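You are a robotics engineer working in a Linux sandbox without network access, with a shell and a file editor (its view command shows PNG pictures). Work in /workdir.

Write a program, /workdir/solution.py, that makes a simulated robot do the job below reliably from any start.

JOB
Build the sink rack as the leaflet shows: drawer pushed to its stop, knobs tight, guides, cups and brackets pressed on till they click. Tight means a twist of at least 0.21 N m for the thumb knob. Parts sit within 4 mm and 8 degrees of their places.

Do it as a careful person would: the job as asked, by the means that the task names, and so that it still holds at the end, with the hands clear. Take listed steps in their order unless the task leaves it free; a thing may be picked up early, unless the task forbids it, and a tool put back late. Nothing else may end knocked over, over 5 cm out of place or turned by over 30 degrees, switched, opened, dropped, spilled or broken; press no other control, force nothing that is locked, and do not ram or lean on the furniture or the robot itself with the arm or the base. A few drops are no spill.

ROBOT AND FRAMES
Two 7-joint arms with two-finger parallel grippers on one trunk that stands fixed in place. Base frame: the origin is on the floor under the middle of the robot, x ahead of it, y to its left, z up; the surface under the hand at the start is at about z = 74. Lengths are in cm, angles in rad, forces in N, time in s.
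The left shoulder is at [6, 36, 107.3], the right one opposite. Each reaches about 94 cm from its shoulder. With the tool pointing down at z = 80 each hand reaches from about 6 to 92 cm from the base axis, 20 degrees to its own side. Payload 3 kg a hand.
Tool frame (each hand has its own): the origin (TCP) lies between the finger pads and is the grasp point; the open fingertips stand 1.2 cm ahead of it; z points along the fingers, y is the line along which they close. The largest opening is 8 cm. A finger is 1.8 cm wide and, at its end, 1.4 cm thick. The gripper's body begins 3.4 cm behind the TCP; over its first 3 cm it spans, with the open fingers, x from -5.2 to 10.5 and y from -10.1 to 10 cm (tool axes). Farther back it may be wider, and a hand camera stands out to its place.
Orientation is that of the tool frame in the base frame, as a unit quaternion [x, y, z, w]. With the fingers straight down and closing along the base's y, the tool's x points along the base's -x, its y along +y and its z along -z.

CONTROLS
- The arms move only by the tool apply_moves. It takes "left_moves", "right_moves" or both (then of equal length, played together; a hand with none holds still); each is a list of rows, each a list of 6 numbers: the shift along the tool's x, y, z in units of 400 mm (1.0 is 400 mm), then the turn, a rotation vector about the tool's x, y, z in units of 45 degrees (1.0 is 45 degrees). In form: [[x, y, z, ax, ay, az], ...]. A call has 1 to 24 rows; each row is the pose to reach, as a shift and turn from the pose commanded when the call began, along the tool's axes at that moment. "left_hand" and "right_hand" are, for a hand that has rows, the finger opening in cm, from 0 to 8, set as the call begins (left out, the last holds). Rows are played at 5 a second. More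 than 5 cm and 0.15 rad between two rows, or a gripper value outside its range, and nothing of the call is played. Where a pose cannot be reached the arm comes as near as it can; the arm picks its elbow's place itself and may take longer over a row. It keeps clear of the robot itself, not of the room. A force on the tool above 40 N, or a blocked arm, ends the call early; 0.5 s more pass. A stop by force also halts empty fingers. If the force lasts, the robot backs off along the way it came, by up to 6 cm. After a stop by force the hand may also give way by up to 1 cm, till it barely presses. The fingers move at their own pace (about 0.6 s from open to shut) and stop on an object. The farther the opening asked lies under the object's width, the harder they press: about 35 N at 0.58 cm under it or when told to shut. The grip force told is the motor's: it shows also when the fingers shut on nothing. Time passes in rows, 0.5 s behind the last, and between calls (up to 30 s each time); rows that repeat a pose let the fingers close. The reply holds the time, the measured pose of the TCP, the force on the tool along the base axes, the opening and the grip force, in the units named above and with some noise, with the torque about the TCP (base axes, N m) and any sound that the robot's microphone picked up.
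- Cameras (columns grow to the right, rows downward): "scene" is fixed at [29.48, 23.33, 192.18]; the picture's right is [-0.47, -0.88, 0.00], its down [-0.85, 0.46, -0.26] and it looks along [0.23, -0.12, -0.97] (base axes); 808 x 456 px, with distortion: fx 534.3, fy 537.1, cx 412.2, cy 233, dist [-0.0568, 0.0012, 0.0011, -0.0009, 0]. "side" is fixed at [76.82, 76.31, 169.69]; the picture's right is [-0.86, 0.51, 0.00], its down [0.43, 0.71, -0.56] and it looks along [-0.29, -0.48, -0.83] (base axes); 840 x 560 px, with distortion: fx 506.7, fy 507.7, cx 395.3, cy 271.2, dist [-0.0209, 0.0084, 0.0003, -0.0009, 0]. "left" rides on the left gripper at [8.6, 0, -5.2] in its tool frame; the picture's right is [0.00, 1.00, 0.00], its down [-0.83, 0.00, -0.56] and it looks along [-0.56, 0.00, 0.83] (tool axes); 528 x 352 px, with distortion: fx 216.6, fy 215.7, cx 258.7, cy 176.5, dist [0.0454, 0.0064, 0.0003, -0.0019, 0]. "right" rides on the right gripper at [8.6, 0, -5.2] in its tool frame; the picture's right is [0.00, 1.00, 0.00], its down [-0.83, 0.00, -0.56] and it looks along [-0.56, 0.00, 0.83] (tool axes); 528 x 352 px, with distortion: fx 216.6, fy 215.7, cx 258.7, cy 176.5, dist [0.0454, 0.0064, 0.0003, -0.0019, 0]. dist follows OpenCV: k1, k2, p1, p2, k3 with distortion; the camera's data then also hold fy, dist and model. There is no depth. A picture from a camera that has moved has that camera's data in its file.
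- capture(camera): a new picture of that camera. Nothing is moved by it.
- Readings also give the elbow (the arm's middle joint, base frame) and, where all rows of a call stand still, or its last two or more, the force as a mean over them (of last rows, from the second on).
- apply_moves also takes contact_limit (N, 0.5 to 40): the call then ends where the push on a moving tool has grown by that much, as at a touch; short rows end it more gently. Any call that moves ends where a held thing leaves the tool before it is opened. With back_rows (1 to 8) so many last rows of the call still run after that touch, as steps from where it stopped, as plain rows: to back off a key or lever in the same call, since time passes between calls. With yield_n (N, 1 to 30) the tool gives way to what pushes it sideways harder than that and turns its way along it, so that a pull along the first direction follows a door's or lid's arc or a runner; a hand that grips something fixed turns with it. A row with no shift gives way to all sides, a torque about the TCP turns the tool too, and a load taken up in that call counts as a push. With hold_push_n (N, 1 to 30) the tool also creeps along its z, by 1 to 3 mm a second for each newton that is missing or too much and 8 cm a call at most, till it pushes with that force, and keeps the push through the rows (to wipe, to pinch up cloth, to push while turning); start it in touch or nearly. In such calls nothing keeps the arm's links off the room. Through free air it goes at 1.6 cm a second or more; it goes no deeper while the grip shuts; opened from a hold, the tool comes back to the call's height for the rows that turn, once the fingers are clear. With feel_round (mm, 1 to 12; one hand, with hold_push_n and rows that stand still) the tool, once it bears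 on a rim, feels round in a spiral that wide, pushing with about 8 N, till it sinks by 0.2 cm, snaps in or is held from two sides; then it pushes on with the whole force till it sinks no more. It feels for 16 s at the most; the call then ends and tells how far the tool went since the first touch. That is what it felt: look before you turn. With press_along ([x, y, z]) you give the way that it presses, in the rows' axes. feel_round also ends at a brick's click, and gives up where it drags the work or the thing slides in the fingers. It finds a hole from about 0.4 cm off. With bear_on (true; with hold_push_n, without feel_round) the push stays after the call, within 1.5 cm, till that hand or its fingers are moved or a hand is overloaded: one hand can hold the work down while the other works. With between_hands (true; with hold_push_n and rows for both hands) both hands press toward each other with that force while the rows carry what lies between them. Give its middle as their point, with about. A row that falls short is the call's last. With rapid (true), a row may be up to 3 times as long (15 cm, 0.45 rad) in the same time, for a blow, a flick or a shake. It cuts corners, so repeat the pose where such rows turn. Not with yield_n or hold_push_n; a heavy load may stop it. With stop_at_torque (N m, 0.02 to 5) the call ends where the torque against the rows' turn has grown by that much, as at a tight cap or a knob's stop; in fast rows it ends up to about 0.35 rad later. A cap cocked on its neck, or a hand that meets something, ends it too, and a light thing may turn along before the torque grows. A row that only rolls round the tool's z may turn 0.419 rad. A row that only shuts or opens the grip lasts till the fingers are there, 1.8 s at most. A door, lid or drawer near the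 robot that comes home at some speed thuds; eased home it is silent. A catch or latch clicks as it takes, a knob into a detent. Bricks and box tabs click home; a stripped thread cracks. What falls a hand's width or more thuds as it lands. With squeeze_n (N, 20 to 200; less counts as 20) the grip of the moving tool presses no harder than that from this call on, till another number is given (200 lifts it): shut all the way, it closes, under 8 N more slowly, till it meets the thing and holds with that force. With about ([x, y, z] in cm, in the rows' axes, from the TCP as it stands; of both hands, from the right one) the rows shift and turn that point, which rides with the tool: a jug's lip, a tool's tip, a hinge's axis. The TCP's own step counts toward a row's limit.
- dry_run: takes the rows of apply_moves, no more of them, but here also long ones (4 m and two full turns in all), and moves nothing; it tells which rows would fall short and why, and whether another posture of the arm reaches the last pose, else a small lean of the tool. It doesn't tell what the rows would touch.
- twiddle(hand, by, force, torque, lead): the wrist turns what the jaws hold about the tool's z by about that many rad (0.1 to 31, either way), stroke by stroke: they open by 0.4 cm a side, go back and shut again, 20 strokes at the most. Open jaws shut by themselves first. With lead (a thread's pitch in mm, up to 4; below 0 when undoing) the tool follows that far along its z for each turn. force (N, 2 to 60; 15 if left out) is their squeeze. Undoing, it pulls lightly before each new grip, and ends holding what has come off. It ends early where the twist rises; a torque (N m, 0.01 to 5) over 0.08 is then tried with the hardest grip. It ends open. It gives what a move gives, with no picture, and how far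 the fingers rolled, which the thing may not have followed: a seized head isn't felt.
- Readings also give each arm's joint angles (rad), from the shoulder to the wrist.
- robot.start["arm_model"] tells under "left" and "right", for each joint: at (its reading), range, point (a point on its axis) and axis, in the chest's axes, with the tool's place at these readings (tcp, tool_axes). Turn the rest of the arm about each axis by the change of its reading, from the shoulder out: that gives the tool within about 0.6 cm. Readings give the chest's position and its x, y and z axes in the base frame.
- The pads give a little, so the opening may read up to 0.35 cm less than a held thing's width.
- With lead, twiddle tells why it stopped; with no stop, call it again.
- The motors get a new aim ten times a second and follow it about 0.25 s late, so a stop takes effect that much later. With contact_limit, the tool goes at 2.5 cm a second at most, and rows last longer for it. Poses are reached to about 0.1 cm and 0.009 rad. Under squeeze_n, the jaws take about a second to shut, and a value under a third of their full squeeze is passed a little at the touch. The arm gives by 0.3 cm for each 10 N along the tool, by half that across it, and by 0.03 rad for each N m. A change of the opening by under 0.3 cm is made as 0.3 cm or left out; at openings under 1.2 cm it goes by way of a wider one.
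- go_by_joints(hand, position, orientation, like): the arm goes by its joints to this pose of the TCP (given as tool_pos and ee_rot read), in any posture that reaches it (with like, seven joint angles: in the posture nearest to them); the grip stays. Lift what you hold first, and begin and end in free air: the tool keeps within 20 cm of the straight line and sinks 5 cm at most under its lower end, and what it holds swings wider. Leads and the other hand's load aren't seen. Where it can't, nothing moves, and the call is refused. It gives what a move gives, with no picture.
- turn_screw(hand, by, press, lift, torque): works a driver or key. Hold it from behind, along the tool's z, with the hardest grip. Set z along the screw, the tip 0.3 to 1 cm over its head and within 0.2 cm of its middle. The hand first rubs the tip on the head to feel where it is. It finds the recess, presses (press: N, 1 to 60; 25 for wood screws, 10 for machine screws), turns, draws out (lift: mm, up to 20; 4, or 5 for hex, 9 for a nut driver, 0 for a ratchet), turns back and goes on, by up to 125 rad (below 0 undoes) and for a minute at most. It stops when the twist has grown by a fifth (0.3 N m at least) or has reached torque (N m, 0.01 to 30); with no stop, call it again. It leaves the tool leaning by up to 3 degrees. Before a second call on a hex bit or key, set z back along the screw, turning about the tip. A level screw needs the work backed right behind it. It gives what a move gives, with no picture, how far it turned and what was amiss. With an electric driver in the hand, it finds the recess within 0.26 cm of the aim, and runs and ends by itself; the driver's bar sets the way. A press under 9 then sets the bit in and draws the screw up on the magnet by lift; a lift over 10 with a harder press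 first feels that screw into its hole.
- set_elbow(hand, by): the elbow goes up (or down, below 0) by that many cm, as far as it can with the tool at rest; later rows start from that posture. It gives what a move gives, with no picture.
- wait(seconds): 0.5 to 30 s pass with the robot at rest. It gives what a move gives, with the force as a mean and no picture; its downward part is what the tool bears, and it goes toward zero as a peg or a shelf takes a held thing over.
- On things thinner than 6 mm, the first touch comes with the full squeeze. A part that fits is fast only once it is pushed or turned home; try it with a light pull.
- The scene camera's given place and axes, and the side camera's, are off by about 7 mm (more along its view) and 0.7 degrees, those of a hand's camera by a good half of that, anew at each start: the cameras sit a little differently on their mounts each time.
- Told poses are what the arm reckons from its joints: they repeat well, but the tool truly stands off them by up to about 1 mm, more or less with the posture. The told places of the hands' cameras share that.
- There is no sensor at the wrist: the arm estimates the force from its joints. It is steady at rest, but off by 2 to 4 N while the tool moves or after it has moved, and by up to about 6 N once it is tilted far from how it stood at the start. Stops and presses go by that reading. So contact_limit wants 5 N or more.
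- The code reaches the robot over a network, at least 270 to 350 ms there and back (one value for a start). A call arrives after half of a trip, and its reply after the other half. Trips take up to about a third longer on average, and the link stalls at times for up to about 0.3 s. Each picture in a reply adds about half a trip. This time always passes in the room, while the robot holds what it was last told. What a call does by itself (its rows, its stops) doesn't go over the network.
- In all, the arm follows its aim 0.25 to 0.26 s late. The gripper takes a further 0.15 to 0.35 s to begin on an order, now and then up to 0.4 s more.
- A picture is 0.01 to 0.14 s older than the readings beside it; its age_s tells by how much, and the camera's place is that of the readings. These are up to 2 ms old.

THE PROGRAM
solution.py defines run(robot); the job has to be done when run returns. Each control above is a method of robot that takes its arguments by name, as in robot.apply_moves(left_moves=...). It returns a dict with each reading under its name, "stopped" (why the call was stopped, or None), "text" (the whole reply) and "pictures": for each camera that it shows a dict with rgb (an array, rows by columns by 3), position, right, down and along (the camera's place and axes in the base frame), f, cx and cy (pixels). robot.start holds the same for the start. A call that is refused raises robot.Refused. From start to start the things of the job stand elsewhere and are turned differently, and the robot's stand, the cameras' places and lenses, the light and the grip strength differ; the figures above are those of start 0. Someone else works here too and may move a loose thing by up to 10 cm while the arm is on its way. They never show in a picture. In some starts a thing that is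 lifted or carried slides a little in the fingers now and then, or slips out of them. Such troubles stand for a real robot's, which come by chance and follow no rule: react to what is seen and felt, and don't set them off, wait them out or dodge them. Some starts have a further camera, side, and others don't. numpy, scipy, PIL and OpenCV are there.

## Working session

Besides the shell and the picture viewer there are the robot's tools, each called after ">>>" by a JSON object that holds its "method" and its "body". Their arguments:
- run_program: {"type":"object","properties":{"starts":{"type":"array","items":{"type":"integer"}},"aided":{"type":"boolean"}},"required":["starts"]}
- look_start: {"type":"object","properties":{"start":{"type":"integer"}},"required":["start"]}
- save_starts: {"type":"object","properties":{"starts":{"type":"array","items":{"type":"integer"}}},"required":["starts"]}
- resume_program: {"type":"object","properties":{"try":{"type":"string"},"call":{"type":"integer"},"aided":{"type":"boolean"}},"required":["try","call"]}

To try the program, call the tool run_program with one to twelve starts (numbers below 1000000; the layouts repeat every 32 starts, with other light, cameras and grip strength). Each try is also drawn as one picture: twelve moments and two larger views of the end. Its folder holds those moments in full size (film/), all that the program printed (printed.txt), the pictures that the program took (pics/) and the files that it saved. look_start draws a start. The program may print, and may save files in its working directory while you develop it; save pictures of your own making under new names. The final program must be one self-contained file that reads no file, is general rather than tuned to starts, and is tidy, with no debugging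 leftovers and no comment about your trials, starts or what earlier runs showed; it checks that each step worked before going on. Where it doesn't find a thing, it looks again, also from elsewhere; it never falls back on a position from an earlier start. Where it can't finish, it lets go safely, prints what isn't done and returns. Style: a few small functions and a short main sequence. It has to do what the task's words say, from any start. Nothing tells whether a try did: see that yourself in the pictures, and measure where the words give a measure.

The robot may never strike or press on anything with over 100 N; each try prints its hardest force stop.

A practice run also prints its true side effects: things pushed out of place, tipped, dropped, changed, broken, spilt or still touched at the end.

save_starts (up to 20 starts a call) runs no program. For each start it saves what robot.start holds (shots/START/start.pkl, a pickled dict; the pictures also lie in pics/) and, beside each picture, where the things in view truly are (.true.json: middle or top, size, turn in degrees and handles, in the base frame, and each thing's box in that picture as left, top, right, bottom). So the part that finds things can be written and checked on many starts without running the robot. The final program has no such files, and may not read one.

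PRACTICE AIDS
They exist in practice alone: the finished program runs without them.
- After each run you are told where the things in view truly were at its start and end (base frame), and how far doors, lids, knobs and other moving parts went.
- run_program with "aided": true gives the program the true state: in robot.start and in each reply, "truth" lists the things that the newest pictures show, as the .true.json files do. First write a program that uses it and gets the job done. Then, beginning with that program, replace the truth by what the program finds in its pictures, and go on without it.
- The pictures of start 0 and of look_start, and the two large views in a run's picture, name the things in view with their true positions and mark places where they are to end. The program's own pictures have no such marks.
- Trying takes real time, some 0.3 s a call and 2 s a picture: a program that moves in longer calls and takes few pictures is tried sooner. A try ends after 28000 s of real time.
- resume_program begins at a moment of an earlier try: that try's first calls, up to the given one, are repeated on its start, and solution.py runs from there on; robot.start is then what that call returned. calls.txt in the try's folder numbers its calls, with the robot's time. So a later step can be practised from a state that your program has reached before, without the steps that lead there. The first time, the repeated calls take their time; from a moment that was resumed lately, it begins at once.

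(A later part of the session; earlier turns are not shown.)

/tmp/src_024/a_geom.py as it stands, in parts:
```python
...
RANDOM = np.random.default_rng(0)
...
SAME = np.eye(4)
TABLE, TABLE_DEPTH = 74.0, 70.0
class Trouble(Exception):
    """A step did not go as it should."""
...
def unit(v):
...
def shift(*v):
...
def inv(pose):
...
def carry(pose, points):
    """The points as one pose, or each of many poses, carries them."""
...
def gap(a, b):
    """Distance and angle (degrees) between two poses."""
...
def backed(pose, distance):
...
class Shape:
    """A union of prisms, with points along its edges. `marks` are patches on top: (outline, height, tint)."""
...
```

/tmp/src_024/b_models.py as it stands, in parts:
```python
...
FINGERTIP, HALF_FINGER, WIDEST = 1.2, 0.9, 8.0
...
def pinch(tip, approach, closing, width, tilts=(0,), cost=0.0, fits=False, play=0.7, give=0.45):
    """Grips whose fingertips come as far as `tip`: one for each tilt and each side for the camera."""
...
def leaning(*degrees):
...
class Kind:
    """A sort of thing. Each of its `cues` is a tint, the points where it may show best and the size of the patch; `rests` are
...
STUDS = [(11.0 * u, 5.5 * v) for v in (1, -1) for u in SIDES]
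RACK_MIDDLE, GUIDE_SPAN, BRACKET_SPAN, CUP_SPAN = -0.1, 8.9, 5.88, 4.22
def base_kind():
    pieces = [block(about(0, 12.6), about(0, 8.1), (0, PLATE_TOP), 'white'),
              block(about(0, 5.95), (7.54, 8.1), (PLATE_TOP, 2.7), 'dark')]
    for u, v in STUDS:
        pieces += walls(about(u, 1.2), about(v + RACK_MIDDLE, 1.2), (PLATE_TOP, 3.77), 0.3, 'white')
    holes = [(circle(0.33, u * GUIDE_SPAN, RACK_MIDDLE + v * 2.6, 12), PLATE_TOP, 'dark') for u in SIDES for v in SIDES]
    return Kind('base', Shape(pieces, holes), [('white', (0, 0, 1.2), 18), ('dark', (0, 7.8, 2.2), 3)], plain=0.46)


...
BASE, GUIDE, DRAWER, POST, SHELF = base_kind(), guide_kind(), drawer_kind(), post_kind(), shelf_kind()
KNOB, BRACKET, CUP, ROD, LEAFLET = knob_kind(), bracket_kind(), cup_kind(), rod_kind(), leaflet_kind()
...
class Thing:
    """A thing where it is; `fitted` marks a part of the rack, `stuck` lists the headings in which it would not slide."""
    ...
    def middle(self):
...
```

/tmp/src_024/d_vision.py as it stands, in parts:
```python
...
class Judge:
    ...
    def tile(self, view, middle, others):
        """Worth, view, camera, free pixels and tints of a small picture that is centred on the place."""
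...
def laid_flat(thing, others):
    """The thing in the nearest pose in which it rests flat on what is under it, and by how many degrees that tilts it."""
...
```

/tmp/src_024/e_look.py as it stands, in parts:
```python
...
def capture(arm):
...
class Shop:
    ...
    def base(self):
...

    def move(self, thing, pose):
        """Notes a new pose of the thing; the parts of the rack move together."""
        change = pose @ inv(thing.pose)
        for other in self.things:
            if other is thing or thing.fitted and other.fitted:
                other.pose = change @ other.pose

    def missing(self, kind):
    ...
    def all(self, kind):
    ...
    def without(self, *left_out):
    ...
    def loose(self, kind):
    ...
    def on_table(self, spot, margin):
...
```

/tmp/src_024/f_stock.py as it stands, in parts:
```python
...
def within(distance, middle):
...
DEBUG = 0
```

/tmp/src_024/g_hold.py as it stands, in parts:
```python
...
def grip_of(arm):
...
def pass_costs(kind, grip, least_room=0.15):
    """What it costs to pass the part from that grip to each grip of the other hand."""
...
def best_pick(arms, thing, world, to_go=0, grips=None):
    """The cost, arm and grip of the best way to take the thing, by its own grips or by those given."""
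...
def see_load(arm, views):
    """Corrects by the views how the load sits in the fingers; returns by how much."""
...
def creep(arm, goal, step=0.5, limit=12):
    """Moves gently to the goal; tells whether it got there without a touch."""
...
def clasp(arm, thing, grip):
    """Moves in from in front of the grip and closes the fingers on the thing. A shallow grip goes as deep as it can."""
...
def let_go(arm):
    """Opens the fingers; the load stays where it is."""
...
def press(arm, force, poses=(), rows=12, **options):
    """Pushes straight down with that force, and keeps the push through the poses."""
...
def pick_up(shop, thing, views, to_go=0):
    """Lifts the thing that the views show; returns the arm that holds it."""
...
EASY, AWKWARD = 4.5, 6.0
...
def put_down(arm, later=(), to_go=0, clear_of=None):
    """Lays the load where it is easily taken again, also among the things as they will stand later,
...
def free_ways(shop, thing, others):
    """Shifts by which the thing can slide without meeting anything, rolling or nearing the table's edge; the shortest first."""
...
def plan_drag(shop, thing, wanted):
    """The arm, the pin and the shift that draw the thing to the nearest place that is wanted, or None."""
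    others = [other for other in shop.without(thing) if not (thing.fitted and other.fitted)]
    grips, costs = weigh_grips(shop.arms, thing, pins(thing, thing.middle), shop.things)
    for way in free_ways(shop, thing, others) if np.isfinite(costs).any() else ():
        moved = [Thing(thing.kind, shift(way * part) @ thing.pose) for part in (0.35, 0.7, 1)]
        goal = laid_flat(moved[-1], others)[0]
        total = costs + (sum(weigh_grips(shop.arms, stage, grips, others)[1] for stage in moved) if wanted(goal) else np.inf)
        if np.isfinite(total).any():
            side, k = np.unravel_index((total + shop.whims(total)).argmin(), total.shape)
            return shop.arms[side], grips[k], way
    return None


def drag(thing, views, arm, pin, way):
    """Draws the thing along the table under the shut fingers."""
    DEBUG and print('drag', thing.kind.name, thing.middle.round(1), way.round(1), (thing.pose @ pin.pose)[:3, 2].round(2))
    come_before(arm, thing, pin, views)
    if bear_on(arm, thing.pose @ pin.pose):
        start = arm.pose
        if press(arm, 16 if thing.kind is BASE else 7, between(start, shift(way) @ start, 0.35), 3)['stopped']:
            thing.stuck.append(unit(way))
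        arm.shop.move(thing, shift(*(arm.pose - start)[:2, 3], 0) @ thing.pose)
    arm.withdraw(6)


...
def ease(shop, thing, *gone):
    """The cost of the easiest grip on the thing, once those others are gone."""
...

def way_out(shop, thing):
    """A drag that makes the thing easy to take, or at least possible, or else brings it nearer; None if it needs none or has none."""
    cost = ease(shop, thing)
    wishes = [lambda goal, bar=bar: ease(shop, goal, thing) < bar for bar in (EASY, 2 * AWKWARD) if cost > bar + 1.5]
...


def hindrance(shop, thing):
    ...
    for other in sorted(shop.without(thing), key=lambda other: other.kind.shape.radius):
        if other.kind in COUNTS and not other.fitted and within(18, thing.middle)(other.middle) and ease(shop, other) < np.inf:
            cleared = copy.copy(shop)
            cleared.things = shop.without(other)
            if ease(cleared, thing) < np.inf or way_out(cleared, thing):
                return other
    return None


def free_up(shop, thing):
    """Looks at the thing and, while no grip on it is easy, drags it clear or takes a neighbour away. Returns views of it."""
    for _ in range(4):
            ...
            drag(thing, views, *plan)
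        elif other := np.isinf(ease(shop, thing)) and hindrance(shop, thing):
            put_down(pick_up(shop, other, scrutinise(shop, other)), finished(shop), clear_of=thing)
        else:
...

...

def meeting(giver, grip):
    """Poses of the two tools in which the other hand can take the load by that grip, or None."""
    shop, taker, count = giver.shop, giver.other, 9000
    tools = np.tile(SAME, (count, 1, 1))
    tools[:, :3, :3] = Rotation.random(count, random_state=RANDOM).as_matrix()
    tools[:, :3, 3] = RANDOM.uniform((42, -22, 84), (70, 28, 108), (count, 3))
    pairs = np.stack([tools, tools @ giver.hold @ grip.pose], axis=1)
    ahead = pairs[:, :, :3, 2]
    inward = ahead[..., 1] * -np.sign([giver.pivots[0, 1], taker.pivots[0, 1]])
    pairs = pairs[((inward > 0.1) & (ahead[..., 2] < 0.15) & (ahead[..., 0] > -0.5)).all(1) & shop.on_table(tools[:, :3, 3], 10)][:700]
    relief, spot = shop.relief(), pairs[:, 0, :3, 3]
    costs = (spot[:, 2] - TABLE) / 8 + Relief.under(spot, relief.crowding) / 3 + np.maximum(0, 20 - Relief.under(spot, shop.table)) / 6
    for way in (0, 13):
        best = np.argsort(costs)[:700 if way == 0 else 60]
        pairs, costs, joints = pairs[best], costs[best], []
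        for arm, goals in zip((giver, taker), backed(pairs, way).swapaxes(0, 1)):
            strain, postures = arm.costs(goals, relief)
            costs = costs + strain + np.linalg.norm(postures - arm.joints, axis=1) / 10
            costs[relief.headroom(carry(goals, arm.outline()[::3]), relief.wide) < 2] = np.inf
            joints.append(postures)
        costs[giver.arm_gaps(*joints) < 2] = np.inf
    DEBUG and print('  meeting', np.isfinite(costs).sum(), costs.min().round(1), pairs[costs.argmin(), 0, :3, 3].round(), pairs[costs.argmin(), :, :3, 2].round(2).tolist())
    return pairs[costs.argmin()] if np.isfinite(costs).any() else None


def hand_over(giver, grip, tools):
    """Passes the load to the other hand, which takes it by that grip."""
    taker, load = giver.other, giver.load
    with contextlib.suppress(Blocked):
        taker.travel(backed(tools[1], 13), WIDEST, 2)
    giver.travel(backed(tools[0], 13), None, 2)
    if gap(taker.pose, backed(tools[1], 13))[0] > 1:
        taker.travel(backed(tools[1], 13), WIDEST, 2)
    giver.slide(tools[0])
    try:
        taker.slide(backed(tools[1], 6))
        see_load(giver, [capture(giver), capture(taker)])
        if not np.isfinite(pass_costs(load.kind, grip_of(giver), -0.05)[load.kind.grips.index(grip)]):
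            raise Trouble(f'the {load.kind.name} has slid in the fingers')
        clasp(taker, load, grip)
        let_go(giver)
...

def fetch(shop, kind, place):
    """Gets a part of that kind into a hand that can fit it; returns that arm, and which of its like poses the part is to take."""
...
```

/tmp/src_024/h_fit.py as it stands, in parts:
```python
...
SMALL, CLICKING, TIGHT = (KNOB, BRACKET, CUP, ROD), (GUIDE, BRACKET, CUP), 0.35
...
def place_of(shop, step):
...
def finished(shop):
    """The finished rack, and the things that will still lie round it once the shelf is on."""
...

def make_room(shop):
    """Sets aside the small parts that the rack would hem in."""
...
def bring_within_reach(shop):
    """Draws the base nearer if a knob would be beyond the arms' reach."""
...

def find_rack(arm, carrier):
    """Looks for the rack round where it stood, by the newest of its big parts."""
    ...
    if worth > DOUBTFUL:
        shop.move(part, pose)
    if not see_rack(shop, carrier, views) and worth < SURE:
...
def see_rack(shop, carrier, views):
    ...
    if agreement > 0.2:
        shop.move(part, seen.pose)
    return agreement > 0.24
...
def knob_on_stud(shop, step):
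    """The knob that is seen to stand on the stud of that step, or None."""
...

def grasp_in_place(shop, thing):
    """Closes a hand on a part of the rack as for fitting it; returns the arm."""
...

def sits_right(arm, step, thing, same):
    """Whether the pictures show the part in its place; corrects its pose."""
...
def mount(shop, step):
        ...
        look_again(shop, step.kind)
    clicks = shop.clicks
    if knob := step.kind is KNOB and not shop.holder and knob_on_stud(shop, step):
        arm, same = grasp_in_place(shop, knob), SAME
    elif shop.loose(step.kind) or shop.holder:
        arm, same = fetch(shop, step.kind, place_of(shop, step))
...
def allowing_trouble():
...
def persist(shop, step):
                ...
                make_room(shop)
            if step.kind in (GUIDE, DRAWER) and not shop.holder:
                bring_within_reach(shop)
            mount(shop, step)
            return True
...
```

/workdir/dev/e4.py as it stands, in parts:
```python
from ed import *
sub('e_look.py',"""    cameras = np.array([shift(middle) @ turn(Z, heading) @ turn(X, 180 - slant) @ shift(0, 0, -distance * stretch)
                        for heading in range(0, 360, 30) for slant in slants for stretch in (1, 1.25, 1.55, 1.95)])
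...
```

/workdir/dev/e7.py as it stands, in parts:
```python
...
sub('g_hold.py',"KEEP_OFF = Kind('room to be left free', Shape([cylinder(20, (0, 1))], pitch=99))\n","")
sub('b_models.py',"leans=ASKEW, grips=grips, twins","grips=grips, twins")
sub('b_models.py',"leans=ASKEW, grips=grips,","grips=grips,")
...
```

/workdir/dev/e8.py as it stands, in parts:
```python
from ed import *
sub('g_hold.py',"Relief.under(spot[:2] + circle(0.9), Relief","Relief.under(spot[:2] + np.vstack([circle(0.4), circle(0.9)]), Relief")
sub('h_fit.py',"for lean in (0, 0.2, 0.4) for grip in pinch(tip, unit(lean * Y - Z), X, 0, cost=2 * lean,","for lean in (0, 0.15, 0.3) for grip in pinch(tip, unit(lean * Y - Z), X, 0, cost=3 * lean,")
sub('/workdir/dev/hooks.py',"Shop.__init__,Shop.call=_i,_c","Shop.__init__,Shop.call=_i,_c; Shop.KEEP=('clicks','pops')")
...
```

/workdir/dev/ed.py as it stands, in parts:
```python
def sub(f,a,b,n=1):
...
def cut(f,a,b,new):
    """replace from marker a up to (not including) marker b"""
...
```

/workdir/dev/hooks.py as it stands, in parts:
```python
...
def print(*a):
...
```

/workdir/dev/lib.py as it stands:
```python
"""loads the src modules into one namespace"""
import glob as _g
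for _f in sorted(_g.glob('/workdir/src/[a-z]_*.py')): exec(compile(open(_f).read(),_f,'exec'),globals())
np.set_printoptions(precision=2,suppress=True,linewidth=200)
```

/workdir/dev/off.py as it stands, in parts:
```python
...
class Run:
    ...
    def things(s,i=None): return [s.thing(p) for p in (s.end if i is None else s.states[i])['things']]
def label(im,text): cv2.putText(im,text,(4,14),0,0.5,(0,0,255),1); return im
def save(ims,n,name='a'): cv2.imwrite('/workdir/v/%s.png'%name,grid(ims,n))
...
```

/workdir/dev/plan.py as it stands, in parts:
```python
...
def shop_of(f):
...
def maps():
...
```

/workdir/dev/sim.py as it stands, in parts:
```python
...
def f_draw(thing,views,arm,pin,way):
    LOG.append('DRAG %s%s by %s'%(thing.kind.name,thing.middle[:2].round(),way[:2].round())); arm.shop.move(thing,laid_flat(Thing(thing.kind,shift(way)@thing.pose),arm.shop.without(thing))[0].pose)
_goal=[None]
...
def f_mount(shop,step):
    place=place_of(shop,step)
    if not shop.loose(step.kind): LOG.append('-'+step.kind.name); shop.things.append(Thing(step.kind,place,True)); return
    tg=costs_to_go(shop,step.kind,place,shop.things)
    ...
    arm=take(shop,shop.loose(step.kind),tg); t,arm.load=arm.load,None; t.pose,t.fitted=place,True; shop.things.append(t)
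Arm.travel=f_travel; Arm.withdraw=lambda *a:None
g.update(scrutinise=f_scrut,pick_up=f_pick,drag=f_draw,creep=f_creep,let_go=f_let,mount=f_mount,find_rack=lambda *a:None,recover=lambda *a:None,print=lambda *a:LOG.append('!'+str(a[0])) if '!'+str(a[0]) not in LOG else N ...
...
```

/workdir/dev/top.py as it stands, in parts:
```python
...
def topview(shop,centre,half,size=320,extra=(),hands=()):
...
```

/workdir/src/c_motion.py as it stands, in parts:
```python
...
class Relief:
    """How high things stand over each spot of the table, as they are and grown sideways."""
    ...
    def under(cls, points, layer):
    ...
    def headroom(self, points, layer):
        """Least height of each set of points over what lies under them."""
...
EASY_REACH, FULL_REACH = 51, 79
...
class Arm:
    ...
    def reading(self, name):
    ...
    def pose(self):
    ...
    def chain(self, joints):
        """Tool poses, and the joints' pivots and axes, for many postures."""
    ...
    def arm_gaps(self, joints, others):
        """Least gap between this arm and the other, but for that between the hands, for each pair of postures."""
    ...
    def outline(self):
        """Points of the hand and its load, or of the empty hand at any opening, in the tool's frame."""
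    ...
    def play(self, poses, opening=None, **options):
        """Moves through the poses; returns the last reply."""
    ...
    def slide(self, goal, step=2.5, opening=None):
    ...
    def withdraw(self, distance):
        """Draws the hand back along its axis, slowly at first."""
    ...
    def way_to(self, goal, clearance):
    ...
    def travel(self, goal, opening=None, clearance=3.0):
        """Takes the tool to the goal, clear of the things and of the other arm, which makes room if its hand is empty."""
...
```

```bash
cd /workdir/dev; cat > /tmp/e1.py <<'EOF'
from ed import *
# handover
cut('g_hold.py','def meeting(giver, grip):','def fetch(','''def meeting(giver, grip):
    """Poses of the two tools, low over an open part of the table, in which the other hand can take the load by that grip; or None."""
    shop, taker, count = giver.shop, giver.other, 12000
    tools = np.tile(SAME, (count, 1, 1))
    tools[:, :3, :3] = Rotation.random(count, random_state=RANDOM).as_matrix()
    tools[:, :3, 3] = RANDOM.uniform((42, -30, 84), (72, 36, 108), (count, 3))
    pairs = np.stack([tools, tools @ giver.hold @ grip.pose], axis=1)
    ahead = pairs[:, :, :3, 2]
    inward = ahead[..., 1] * -np.sign([giver.pivots[0, 1], taker.pivots[0, 1]])
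    pairs = pairs[((inward > 0.1) & (ahead[..., 2] < 0.15) & (ahead[..., 0] > -0.5)).all(1) & shop.on_table(tools[:, :3, 3], 10)][:1000]
    relief, spot = shop.relief(), pairs[:, 0, :3, 3]
    costs = (spot[:, 2] - TABLE) / 6 + Relief.under(spot, relief.crowding) / 3 + np.maximum(0, 22 - Relief.under(spot, shop.table)) / 4
    for way, count in ((0, 60), (13, 8)):
        joints = []
        for arm, goals in zip((giver, taker), backed(pairs, way).swapaxes(0, 1)):
            strain, postures = arm.costs(goals, relief)
            costs = costs + strain + np.linalg.norm(postures - arm.joints, axis=1) / 10
            costs[relief.headroom(carry(goals, arm.outline()[::3]), relief.wide) < 2] = np.inf
            joints.append(postures)
        costs[giver.arm_gaps(*joints) < 2] = np.inf
        best = np.argsort(costs)[:count]
        pairs, costs = pairs[best], costs[best]
    DEBUG and print('  meeting', np.isfinite(costs).sum(), costs.min().round(1), pairs[costs.argmin(), 0, :3, 3].round(), pairs[costs.argmin(), :, :3, 2].round(2).tolist())
    pairs = list(pairs[np.isfinite(costs)])
    return next(itertools.chain((pair for pair in pairs if giver.way_to(pair[0], 0).miss < 1), pairs), None)


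def hand_over(giver, grip, tools):
    """Passes the load to the other hand, which takes it by that grip."""
    taker, load, waiting = giver.other, giver.load, backed(tools[1], 13)
    with contextlib.suppress(Blocked):
        taker.travel(waiting, WIDEST, 2)
    stops = [backed(tools[0], way) for way in (0, 6, 13)]
    giver.travel(next((stop for stop in stops if giver.way_to(stop, 2).clear), stops[-1]), None, 2)
    if gap(taker.pose, waiting)[0] > 1:
        taker.travel(waiting, WIDEST, 2)
    giver.slide(tools[0])
    try:
        taker.slide(backed(tools[1], 6))
        see_load(giver, [capture(giver), capture(taker)])
        if not np.isfinite(pass_costs(load.kind, grip_of(giver), -0.05)[load.kind.grips.index(grip)]):
            raise Trouble(f'the {load.kind.name} has slid in the fingers')
        clasp(taker, load, grip)
        let_go(giver)
        giver.withdraw(7)
        see_load(taker, [capture(taker), capture(giver)])
    finally:
        (giver if taker.load else taker).withdraw(6.5)


''')
# base grips
sub('b_models.py',"""    return Kind('base', Shape(pieces, holes), [('white', (0, 0, 1.2), 18), ('dark', (0, 7.8, 2.2), 3)], plain=0.46)""",
"""    grips = [grip for u, v in STUDS for grip in pinch((u, v + RACK_MIDDLE, 1.9), -Z, Y, 2.4, leaning(15, 30), fits=True)]
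    return Kind('base', Shape(pieces, holes), [('white', (0, 0, 1.2), 18), ('dark', (0, 7.8, 2.2), 3)], grips=grips, plain=0.46)""")
sub('g_hold.py',"press(arm, 16 if thing.kind is BASE else 7, between","press(arm, 7, between")
sub('g_hold.py',"    others = [other for other in shop.without(thing) if not (thing.fitted and other.fitted)]\n","    others = shop.without(thing)\n")
sub('g_hold.py',"        arm.shop.move(thing, shift(*(arm.pose - start)[:2, 3], 0) @ thing.pose)\n","        thing.pose = shift(*(arm.pose - start)[:2, 3], 0) @ thing.pose\n")
sub('g_hold.py',"""            cleared = copy.copy(shop)
            cleared.things = shop.without(other)
""","""            cleared = shop.imagined(shop.without(other))
""")
sub('e_look.py',"""    def move(self, thing, pose):
        \"\"\"Notes a new pose of the thing; the parts of the rack move together.\"\"\"
        change = pose @ inv(thing.pose)
        for other in self.things:
            if other is thing or thing.fitted and other.fitted:
                other.pose = change @ other.pose
""","""    def move_rack(self, change):
        for thing in self.things:
            if thing.fitted:
                thing.pose = change @ thing.pose

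    def imagined(self, things, way=np.zeros(3)):
        \"\"\"The shop as it would be with those things, and with the rack shifted that way.\"\"\"
        shop = copy.copy(self)
        shop.things = [replace(thing) if thing.fitted else thing for thing in things]
        shop.move_rack(shift(way))
        return shop
""")
sub('h_fit.py',"shop.move(part, pose)","shop.move_rack(pose @ inv(part.pose))")
sub('h_fit.py',"shop.move(part, seen.pose)","shop.move_rack(seen.pose @ inv(part.pose))")
cut('h_fit.py','def make_room(shop):','def find_rack(','''def make_room(shop, way=np.zeros(3)):
    """Sets aside the small parts that the rack would hem in, once it is shifted that way."""
    for thing in [thing for kind in SMALL for thing in shop.loose(kind) if within(30, shop.base.middle + way)(thing.middle)]:
        later = [other for other in finished(shop.imagined(shop.things, way)) if other is not thing]
        if best_pick(shop.arms, thing, later)[0] > EASY:
            with allowing_trouble():
                put_down(pick_up(shop, thing, free_up(shop, thing)), later)
            if shop.holder:
                put_down(shop.holder)


def stands_well(shop, kind):
    """Whether the rack stands so that the arms reach all its studs and can get at a part of that kind."""
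    if max(map(shop.reach, carry(shop.base.pose, [(u, v, 0) for u, v in STUDS]))) > FULL_REACH + 0.5:
        return False
    parts = shop.loose(kind)
    return not parts or any(test(shop, thing) for test in (can_take, way_out, hindrance) for thing in parts)


def shift_rack(shop, carrier, way):
    """Slides the rack along the table by its base or its shelf, with a grip that is in line with that way."""
    part = shop.all(carrier)[0]
    grips = [replace(grip, cost=grip.cost + abs(np.cross(carry(part.pose, grip.pose[:3, 3]) - part.middle, unit(way))[2]) / 2)
             for grip in carrier.grips]
    DEBUG and print('shift rack', carrier.name, way.round(1))
    arm = grasp_in_place(shop, part, grips)
    start, arm.load = arm.pose, None
    creep(arm, shift(way) @ start, 0.35, 20)
    DEBUG and print('  shifted', (arm.pose - start)[:3, 3].round(2), arm.reading('wrist_force'), arm.width, capture(arm).number)
    arm.slide(shift(-0.25 * unit(way)) @ arm.pose)
    shop.move_rack(shift(*(arm.pose - start)[:2, 3], 0))
    arm.play([arm.pose] * 2, arm.grip.opening)
    arm.withdraw(6)
    find_rack(arm, carrier)


def place_rack(shop, step):
    """Shifts the rack if it stands badly for the step."""
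    obstacles = [thing for thing in shop.things if not thing.fitted and (thing.kind not in SMALL or thing.kind is step.kind)]
    for way in () if stands_well(shop, step.kind) else free_ways(shop, shop.base, obstacles):
        if all(stands_well(shop.imagined(shop.things, way * part), step.kind) for part in (1, 0.75)):
            make_room(shop, way)
            return shift_rack(shop, step.carrier, way)


''')
sub('g_hold.py','''def way_out(shop, thing):''','''def can_take(shop, thing):
    return ease(shop, thing) < np.inf


def way_out(shop, thing):''')
sub('g_hold.py',"and ease(shop, other) < np.inf:","and can_take(shop, other):")
sub('g_hold.py',"if ease(cleared, thing) < np.inf or way_out","if can_take(cleared, thing) or way_out")
sub('g_hold.py',"elif other := np.isinf(ease(shop, thing)) and hindrance","elif other := not can_take(shop, thing) and hindrance")
cut('h_fit.py','def grasp_in_place(','def sits_right(','''def grasp_in_place(shop, thing, grips):
    """Closes a hand on a part of the rack by the best of the grips; returns the arm."""
    cost, arm, grip = best_pick(shop.arms, thing, shop.things, grips=grips)
    if np.isinf(cost):
        raise Trouble(f'no hand can get at the {thing.kind.name}')
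    arm.travel(backed(thing.pose @ grip.pose, 6), WIDEST)
    clasp(arm, thing, grip)
    return arm


''')
sub('h_fit.py',"""    clicks = shop.clicks
    if knob := step.kind is KNOB and not shop.holder and knob_on_stud(shop, step):
        arm, same = grasp_in_place(shop, knob), SAME
""","""    if not shop.holder:
        with allowing_trouble():
            place_rack(shop, step)
    clicks = shop.clicks
    if knob := step.kind is KNOB and not shop.holder and knob_on_stud(shop, step):
        arm, same = grasp_in_place(shop, knob, [grip for grip in KNOB.grips if grip.fits]), SAME
        shop.things.remove(knob)
""")
sub('h_fit.py',"""            if step.kind in (GUIDE, DRAWER) and not shop.holder:
                bring_within_reach(shop)
""","")
EOF
python /tmp/e1.py; grep -n "shop.move\b\|\.move(" ../src/*.py sim.py
python - <<'EOF'
from ed import *
f='/workdir/dev/sim.py'
sub(f,"arm.shop.move(thing,laid_flat(Thing(thing.kind,shift(way)@thing.pose),arm.shop.without(thing))[0].pose)","thing.pose=laid_flat(Thing(thing.kind,shift(way)@thing.pose),arm.shop.without(thing))[0].pose")
sub(f,"    place=place_of(shop,step)\n    if not shop.loose","    with allowing_trouble(): place_rack(shop,step)\n    place=place_of(shop,step)\n    if not shop.loose")
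sub(f,"Arm.travel=f_travel","def f_shift(shop,carrier,way):\n    part=shop.all(carrier)[0]; c=best_pick(shop.arms,part,shop.things)[0]; LOG.append('SHIFT %s %s c%.0f'%(carrier.name,way[:2].round(),c)); c<np.inf and shop.move_rack(shift(way))\ng['shift_rack']=f_shift\nArm.travel=f_travel")
EOF
(timeout 550 python sim.py 16 & timeout 550 python sim.py 21; wait)
```

```text
../src/g_hold.py:292:        arm.shop.move(thing, shift(*(arm.pose - start)[:2, 3], 0) @ thing.pose)
../src/h_fit.py:76:        shop.move(part, pose)
../src/h_fit.py:88:        shop.move(part, seen.pose)
sim.py:11:    LOG.append('DRAG %s%s by %s'%(thing.kind.name,thing.middle[:2].round(),way[:2].round())); arm.shop.move(thing,laid_flat(Thing(thing.kind,shift(way)@thing.pose),arm.shop.without(thing))[0].pose)Traceback (most recent call last):
  File "/tmp/e1.py", line 1, in <module>
    from ed import *
ModuleNotFoundError: No module named 'ed'
Traceback (most recent call last):
  File "/workdir/dev/sim.py", line 42, in <module>
    for s in ([int(a) for a in sys.argv[1:]] or M): go(s,M[s])
                                                    ~~^^^^^^^^
  File "/workdir/dev/sim.py", line 37, in go
    if not persist(shop,step):
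           ~~~~~~~^^^^^^^^^^^
  File "/workdir/src/h_fit.py", line 350, in persist
    mount(shop, step)
    ~~~~~^^^^^^^^^^^^
  File "/workdir/dev/sim.py", line 18, in f_mount
    with allowing_trouble(): place_rack(shop,step)
                             ^^^^^^^^^^
NameError: name 'place_rack' is not defined
Traceback (most recent call last):
  File "/workdir/dev/sim.py", line 42, in <module>
    for s in ([int(a) for a in sys.argv[1:]] or M): go(s,M[s])
                                                    ~~^^^^^^^^
  File "/workdir/dev/sim.py", line 37, in go
    if not persist(shop,step):
           ~~~~~~~^^^^^^^^^^^
  File "/workdir/src/h_fit.py", line 350, in persist
    mount(shop, step)
    ~~~~~^^^^^^^^^^^^
  File "/workdir/dev/sim.py", line 18, in f_mount
    with allowing_trouble(): place_rack(shop,step)
                             ^^^^^^^^^^
NameError: name 'place_rack' is not defined
```

```bash
cd /workdir/dev; PYTHONPATH=. python /tmp/e1.py; grep -n "shop.move\b\|\.move(" ../src/*.py sim.py
(timeout 550 python sim.py 16 & timeout 550 python sim.py 21; wait)
```

```text
21 (25s) aside knob[89 25]>[77 61]; DRAG cup[90 11] by [-3  5]; aside cup[87 16]>[62 -11]; aside knob[60 22]>[70 61]; aside bracket[62 -2]>[58 60]; SHIFT base [-5  3] c0; knob[52 42] w3.8 c5/16
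16 (54s) SHIFT base [-6  2] c0; !there is no room to lay the drawer down; aside drawer[78 -14]>[77 -17]; aside drawer[77 -17]>[73 -26]; DRAG guide[89 -9] by [-1 -2]; guide[88 -11] w7.6 c9/14; DRAG guide[91 -20] by [-0 -4]; guide[91 -24] w7.6 c8/20
```

```bash
cd /workdir/dev; cat top.py; cat > /tmp/t.py <<'EOF'
from plan import *
from top import topview
M=maps(); ims=[]
for s in (16,21):
    shop=shop_of(M[s]); print(M[s],[(t.kind.name,t.middle.round(1).tolist()) for t in shop.things])
    ims.append(label(topview(shop,np.array([72,8,74.]),62,760),'%d'%s))
save(ims,2,'a')
EOF
PYTHONPATH=. python /tmp/t.py
```

```text
from plan import *
COL={'white':(235,235,235),'dark':(60,60,60),'grey':(200,170,160),'beige':(130,180,210),'wood':(70,130,180),'brass':(40,190,220),'orange':(40,110,240),'green':(130,190,130),None:(150,150,150)}
def topview(shop,centre,half,size=320,extra=(),hands=()):
    s=size/2/half; im=np.full((size,size,3),255,np.uint8)
    px=lambda P:np.c_[size/2-(P[:,1]-centre[1])*s,size/2-(P[:,0]-centre[0])*s]
    g=np.mgrid[:size,:size]; P=np.stack([centre[0]-(g[0]-size/2)/s,centre[1]-(g[1]-size/2)/s],-1)
    im[Relief.under(P,shop.table)<0]=(90,110,130); im[Relief.under(P,shop.ground)>TABLE+.1]=(230,160,90)
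    pcs=[(carry(t.pose,p.corners),p.tint) for t in list(shop.things)+list(extra) for p in t.kind.shape.pieces]
    for C,tint in sorted(pcs,key=lambda c:c[0][:,2].max()):
        h=cv2.convexHull((px(C)*16).astype(np.int32)); cv2.fillConvexPoly(im,h,COL[tint],cv2.LINE_AA,4); cv2.polylines(im,[h],True,(0,0,0),1,cv2.LINE_AA,4)
    for pose,w in hands:
        for p in hand_kind(w).shape.pieces:
            h=cv2.convexHull((px(carry(pose,p.corners))*16).astype(np.int32)); cv2.polylines(im,[h],True,(0,0,255),1,cv2.LINE_AA,4)
    return im
if __name__=='__main__':
    M=maps(); ims=[]
    for a in sys.argv[2:]:
        s,x,y=a.split(':'); shop=shop_of(M[int(s)]); t=min(shop.things,key=lambda t:np.linalg.norm(t.middle[:2]-(float(x),float(y))))
        ims.append(label(topview(shop,t.middle,float(sys.argv[1]),280),'%s %s %s'%(s,t.kind.name,t.middle.round(1))))
    save(ims,5)Traceback (most recent call last):
  File "/tmp/t.py", line 1, in <module>
    from plan import *
  File "/workdir/dev/plan.py", line 2, in <module>
    from off import *
  File "/workdir/dev/off.py", line 2, in <module>
    from lib import *
  File "/workdir/dev/lib.py", line 3, in <module>
    for _f in sorted(_g.glob('/workdir/src/[a-z]_*.py')): exec(compile(open(_f).read(),_f,'exec'),globals())
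                                                          ~~~~^^^^^^^^^^^^^^^^^^^^^^^^^^^^^^^^^^^^^^^^^^^^^^
  File "/workdir/src/a_geom.py", line 13, in <module>
    import cv2
ModuleNotFoundError: No module named 'cv2'
```

View /workdir/v/a.png

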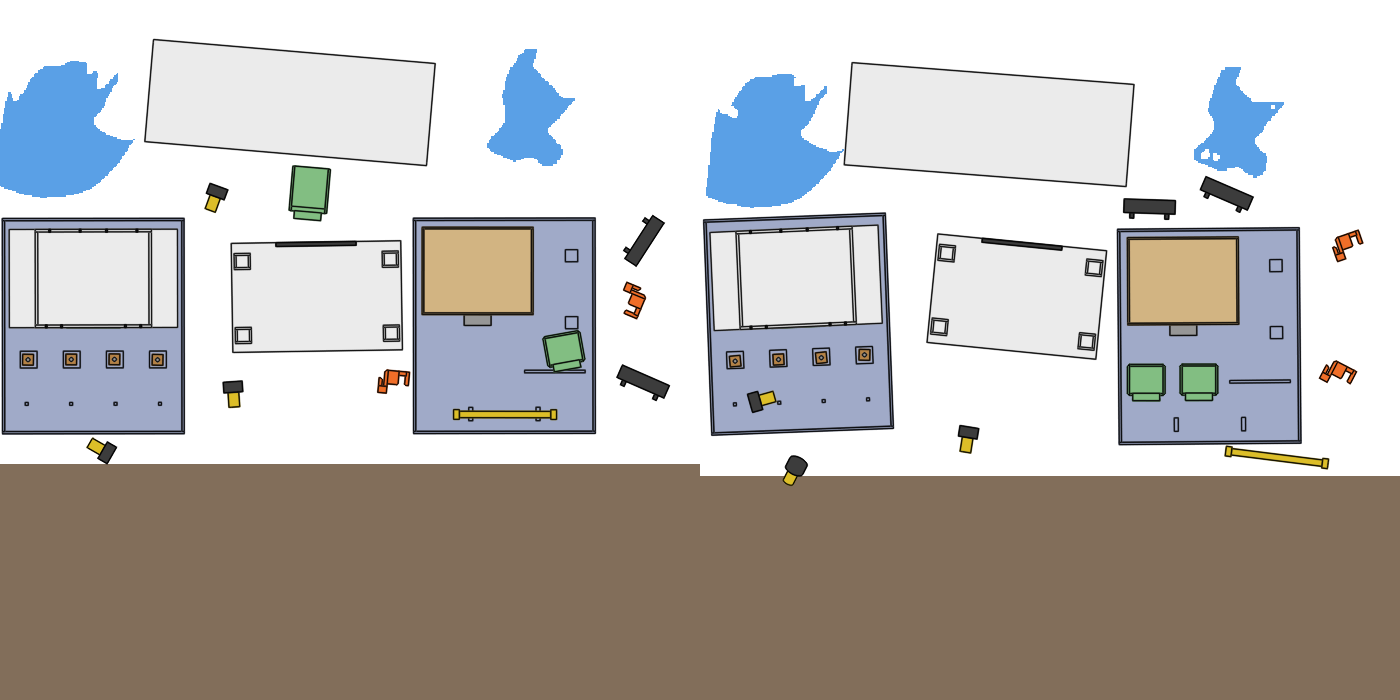

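```bash
cd /workdir/dev; cp /tmp/t.py t_a.py; python t_a.py
```

```text
/workdir/runs/021_start16/cp_0.pkl [('base', [76.2, 10.7, 75.9]), ('drawer', [77.7, -14.1, 77.3]), ('post', [66.6, 52.5, 81.4]), ('post', [66.9, 46.1, 81.4]), ('post', [67.1, 39.7, 81.5]), ('post', [67.6, 33.3, 81.4]), ('shelf', [79.0, 43.4, 76.0]), ('leaflet', [101.8, 14.8, 87.7]), ('tray', [70.3, -17.9, 75.6]), ('tray', [72.1, 43.1, 75.0]), ('cup', [63.4, -8.6, 77.9]), ('cup', [63.5, -16.4, 77.9]), ('rod', [52.3, -28.0, 74.8]), ('bracket', [64.6, -37.1, 74.8]), ('bracket', [83.7, -38.6, 74.8]), ('knob', [61.5, 64.5, 75.4]), ('knob', [55.0, 18.0, 75.4]), ('knob', [50.2, 43.8, 75.0]), ('knob', [60.9, 48.5, 75.8]), ('guide', [89.2, -9.1, 74.5]), ('guide', [91.2, -20.4, 74.4])]
/workdir/runs/021_start21/cp_0.pkl [('base', [74.6, 9.8, 75.9]), ('drawer', [77.7, -14.1, 77.3]), ('post', [65.3, 52.7, 81.5]), ('post', [65.3, 46.3, 81.4]), ('post', [65.3, 39.9, 81.4]), ('post', [65.2, 33.5, 81.5]), ('shelf', [77.3, 43.0, 76.0]), ('leaflet', [103.5, 13.8, 87.7]), ('tray', [70.3, -18.0, 75.6]), ('tray', [70.3, 43.0, 75.0]), ('cup', [66.5, -27.0, 77.9]), ('cup', [90.0, 10.9, 76.5]), ('rod', [57.1, -18.1, 75.6]), ('bracket', [74.0, -37.0, 74.7]), ('bracket', [61.9, -1.6, 74.8]), ('knob', [52.0, 41.9, 75.4]), ('knob', [60.2, 66.3, 75.4]), ('knob', [89.2, 25.0, 75.4]), ('knob', [60.1, 22.2, 75.4]), ('guide', [83.1, -38.5, 74.5]), ('guide', [61.7, -38.5, 74.5])]
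```

View /workdir/v/a.png

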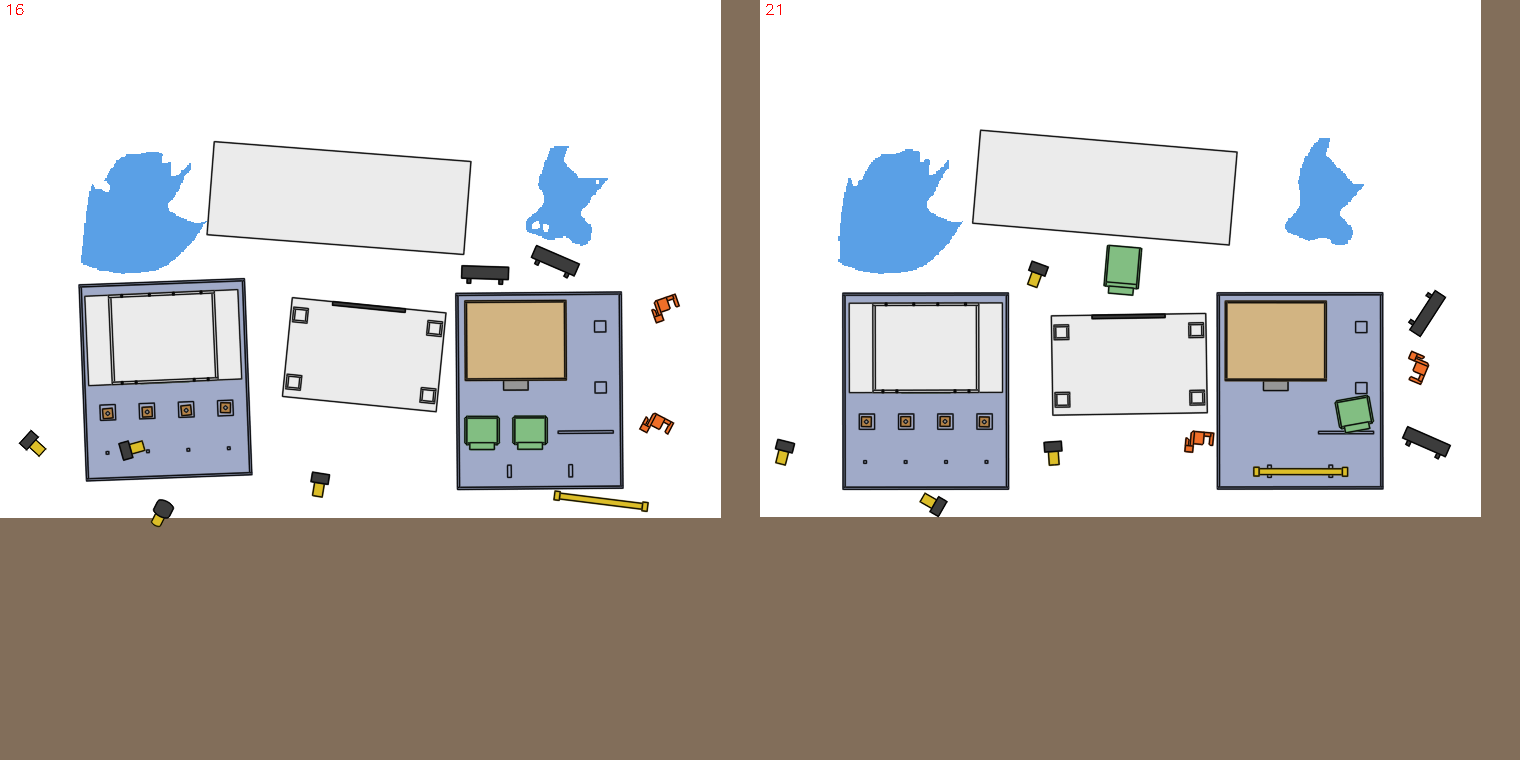

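```bash
cd /workdir/dev; cat > t_a.py <<'EOF'
from plan import *
import json
for s,f in maps().items():
    shop=shop_of(f); m=shop.table>0; xs=np.flatnonzero(m.any(1))*.2+15; ys=np.flatnonzero(m.any(0))*.2-80
    print(s,f[14:26],xs[[0,-1]].round(),ys[[0,-1]].round(),shop.base.middle[:2].round(), round(max(map(shop.reach, carry(shop.base.pose, [(u, v, 0) for u, v in STUDS]))),1))
for f in glob.glob('/workdir/shots/16/pics/*scene*.true.json'):
    d=json.load(open(f)); d=d if isinstance(d,list) else d.get('things',d)
    for t in d: print(str(t)[:200])
EOF
python t_a.py; ls ../shots/16/pics
```

```text
0 024_start64/ [ 35. 105.] [-42.  77.] [58. 17.] 65.2
1 023_start33/ [ 30. 100.] [-57.  62.] [55.  3.] 60.1
2 024_start66/ [ 44. 114.] [-52.  67.] [69.  5.] 75.9
3 023_start35/ [ 35. 105.] [-52.  67.] [59.  8.] 67.8
4 024_start68/ [ 35. 105.] [-47.  72.] [61. 12.] 68.7
5 024_start37/ [ 50. 119.] [-62.  57.] [71. -4.] 74.8
6 024_start70/ [ 30. 100.] [-53.  67.] [56.  8.] 67.1
7 023_start39/ [ 40. 110.] [-52.  67.] [64.  9.] 72.1
8 023_start40/ [ 45. 114.] [-47.  72.] [70. 12.] 77.4
9 023_start41/ [ 44. 114.] [-52.  67.] [69.  7.] 75.5
10 024_start42/ [ 35. 105.] [-47.  72.] [58. 14.] 66.9
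11 023_start43/ [ 40. 110.] [-52.  67.] [66.  5.] 72.4
12 023_start44/ [ 30. 100.] [-62.  57.] [55. -3.] 62.4
13 024_start45/ [ 35. 105.] [-53.  67.] [58.  5.] 65.7
14 024_start46/ [ 35. 105.] [-47.  72.] [61. 12.] 71.0
15 024_start47/ [ 40. 110.] [-52.  67.] [65. 10.] 74.4
16 021_start16/ [ 50. 119.] [-47.  72.] [76. 11.] 82.5
17 024_start49/ [ 45. 114.] [-42.  77.] [68. 19.] 72.9
18 024_start50/ [ 30. 100.] [-57.  62.] [54.  1.] 60.1
19 024_start51/ [ 45. 115.] [-48.  72.] [68. 11.] 76.7
20 017_start20/ [ 45. 114.] [-47.  72.] [70. 13.] 77.4
21 021_start21/ [ 50. 119.] [-47.  72.] [75. 10.] 82.1
22 017_start22/ [ 40. 110.] [-47.  72.] [63. 14.] 69.8
23 017_start23/ [ 45. 115.] [-57.  62.] [68.  1.] 72.1
24 021_start24/ [ 35. 105.] [-48.  72.] [58. 15.] 66.0
25 021_start25/ [ 40. 110.] [-42.  77.] [66. 16.] 72.2
26 021_start26/ [ 45. 115.] [-62.  57.] [70. -2.] 74.7
27 023_start59/ [ 35. 105.] [-42.  77.] [61. 16.] 67.8
28 021_start28/ [ 50. 119.] [-57.  62.] [74.  1.] 77.7
29 023_start61/ [ 40. 110.] [-47.  72.] [64. 13.] 73.9
30 021_start30/ [ 35. 105.] [-62.  57.] [59. -3.] 65.4
31 021_start31/ [ 40. 110.] [-57.  62.] [63.  2.] 67.0
{'name': 'rack base', 'centre': [76.2, 10.7, 75.9], 'size': [25.2, 16.2, 3.8], 'yaw': -95.0, 'tilt': 0, 'foot_top_z': [74.0, 77.8], 'box': [357, 164, 447, 256]}
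{'name': 'rack drawer', 'centre': [77.7, -14.0, 77.4], 'size': [16.5, 14.6, 6.0], 'yaw': -90.0, 'tilt': 0, 'foot_top_z': [74.4, 80.4], 'box': [406, 108, 465, 173]}
{'name': 'rack post', 'centre': [66.6, 52.6, 81.4], 'size': [1.6, 1.6, 14.1], 'yaw': -87.0, 'tilt': 0, 'foot_top_z': [74.4, 88.5], 'box': [344, 339, 358, 349]}
{'name': 'rack post', 'centre': [66.9, 46.2, 81.4], 'size': [1.6, 1.6, 14.1], 'yaw': -87.0, 'tilt': 0, 'foot_top_z': [74.4, 88.5], 'box': [356, 316, 369, 329]}
{'name': 'rack post', 'centre': [67.2, 39.8, 81.4], 'size': [1.6, 1.6, 14.1], 'yaw': -87.0, 'tilt': 0, 'foot_top_z': [74.4, 88.5], 'box': [369, 295, 381, 308]}
{'name': 'rack post', 'centre': [67.5, 33.4, 81.4], 'size': [1.6, 1.6, 14.1], 'yaw': -87.0, 'tilt': 0, 'foot_top_z': [74.4, 88.5], 'box': [381, 274, 391, 289]}
{'name': 'rack shelf', 'centre': [79.0, 43.6, 76.0], 'size': [25.0, 14.6, 3.2], 'yaw': -87.0, 'tilt': 0, 'foot_top_z': [74.4, 77.6], 'box': [291, 248, 379, 346]}
{'name': 'rag rod', 'centre': [52.3, -27.9, 74.7], 'size': [15.4, 1.5, 1.5], 'yaw': -97.0, 'tilt': 0, 'foot_top_z': [74.0, 75.5], 'box': [510, 131, 540, 167]}
{'name': 'drawer guide', 'centre': [91.2, -20.4, 74.5], 'size': [1.0, 7.6, 2.8], 'yaw': -24.0, 'tilt': 90, 'foot_top_z': [74.0, 75.0], 'box': [400, 105, 422, 122]}
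{'name': 'drawer guide', 'centre': [89.3, -9.1, 74.5], 'size': [1.0, 7.6, 2.8], 'yaw': -1.0, 'tilt': 90, 'foot_top_z': [74.0, 75.0], 'box': [390, 131, 408, 152]}
{'name': 'thumb knob', 'centre': [60.9, 48.5, 75.8], 'size': [2.8, 2.8, 3.8], 'yaw': 17.0, 'tilt': 90, 'foot_top_z': [74.0, 77.5], 'box': [373, 335, 383, 351]}
{'name': 'thumb knob', 'centre': [61.5, 64.6, 75.4], 'size': [2.8, 2.8, 3.8], 'yaw': 138.0, 'tilt': 90, 'foot_top_z': [73.6, 77.1], 'box': [338, 389, 354, 401]}
{'name': 'thumb knob', 'centre': [50.2, 43.8, 75.1], 'size': [2.8, 2.8, 3.8], 'yaw': 122.0, 'tilt': 64, 'foot_top_z': [72.7, 77.5], 'box': [413, 340, 426, 356]}
{'name': 'thumb knob', 'centre': [55.0, 18.0, 75.4], 'size': [2.8, 2.8, 3.8], 'yaw': -99.0, 'tilt': 90, 'foot_top_z': [73.8, 77.0], 'box': [443, 255, 457, 268]}
{'name': 'brush cup', 'centre': [63.4, -8.6, 77.9], 'size': [5.6, 5.4, 7.0], 'yaw': -90.0, 'tilt': 0, 'foot_top_z': [74.4, 81.4], 'box': [456, 160, 481, 189]}
{'name': 'rail bracket', 'centre': [64.5, -37.1, 74.8], 'size': [1.8, 4.3, 3.4], 'yaw': -117.0, 'tilt': 90, 'foot_top_z': [73.7, 75.9]}
000_left.json
000_left.png
000_left.true.json
000_right.json
000_right.png
000_right.true.json
000_scene.json
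000_scene.png
000_scene.true.json
000_side.json
000_side.png
000_side.true.json
```

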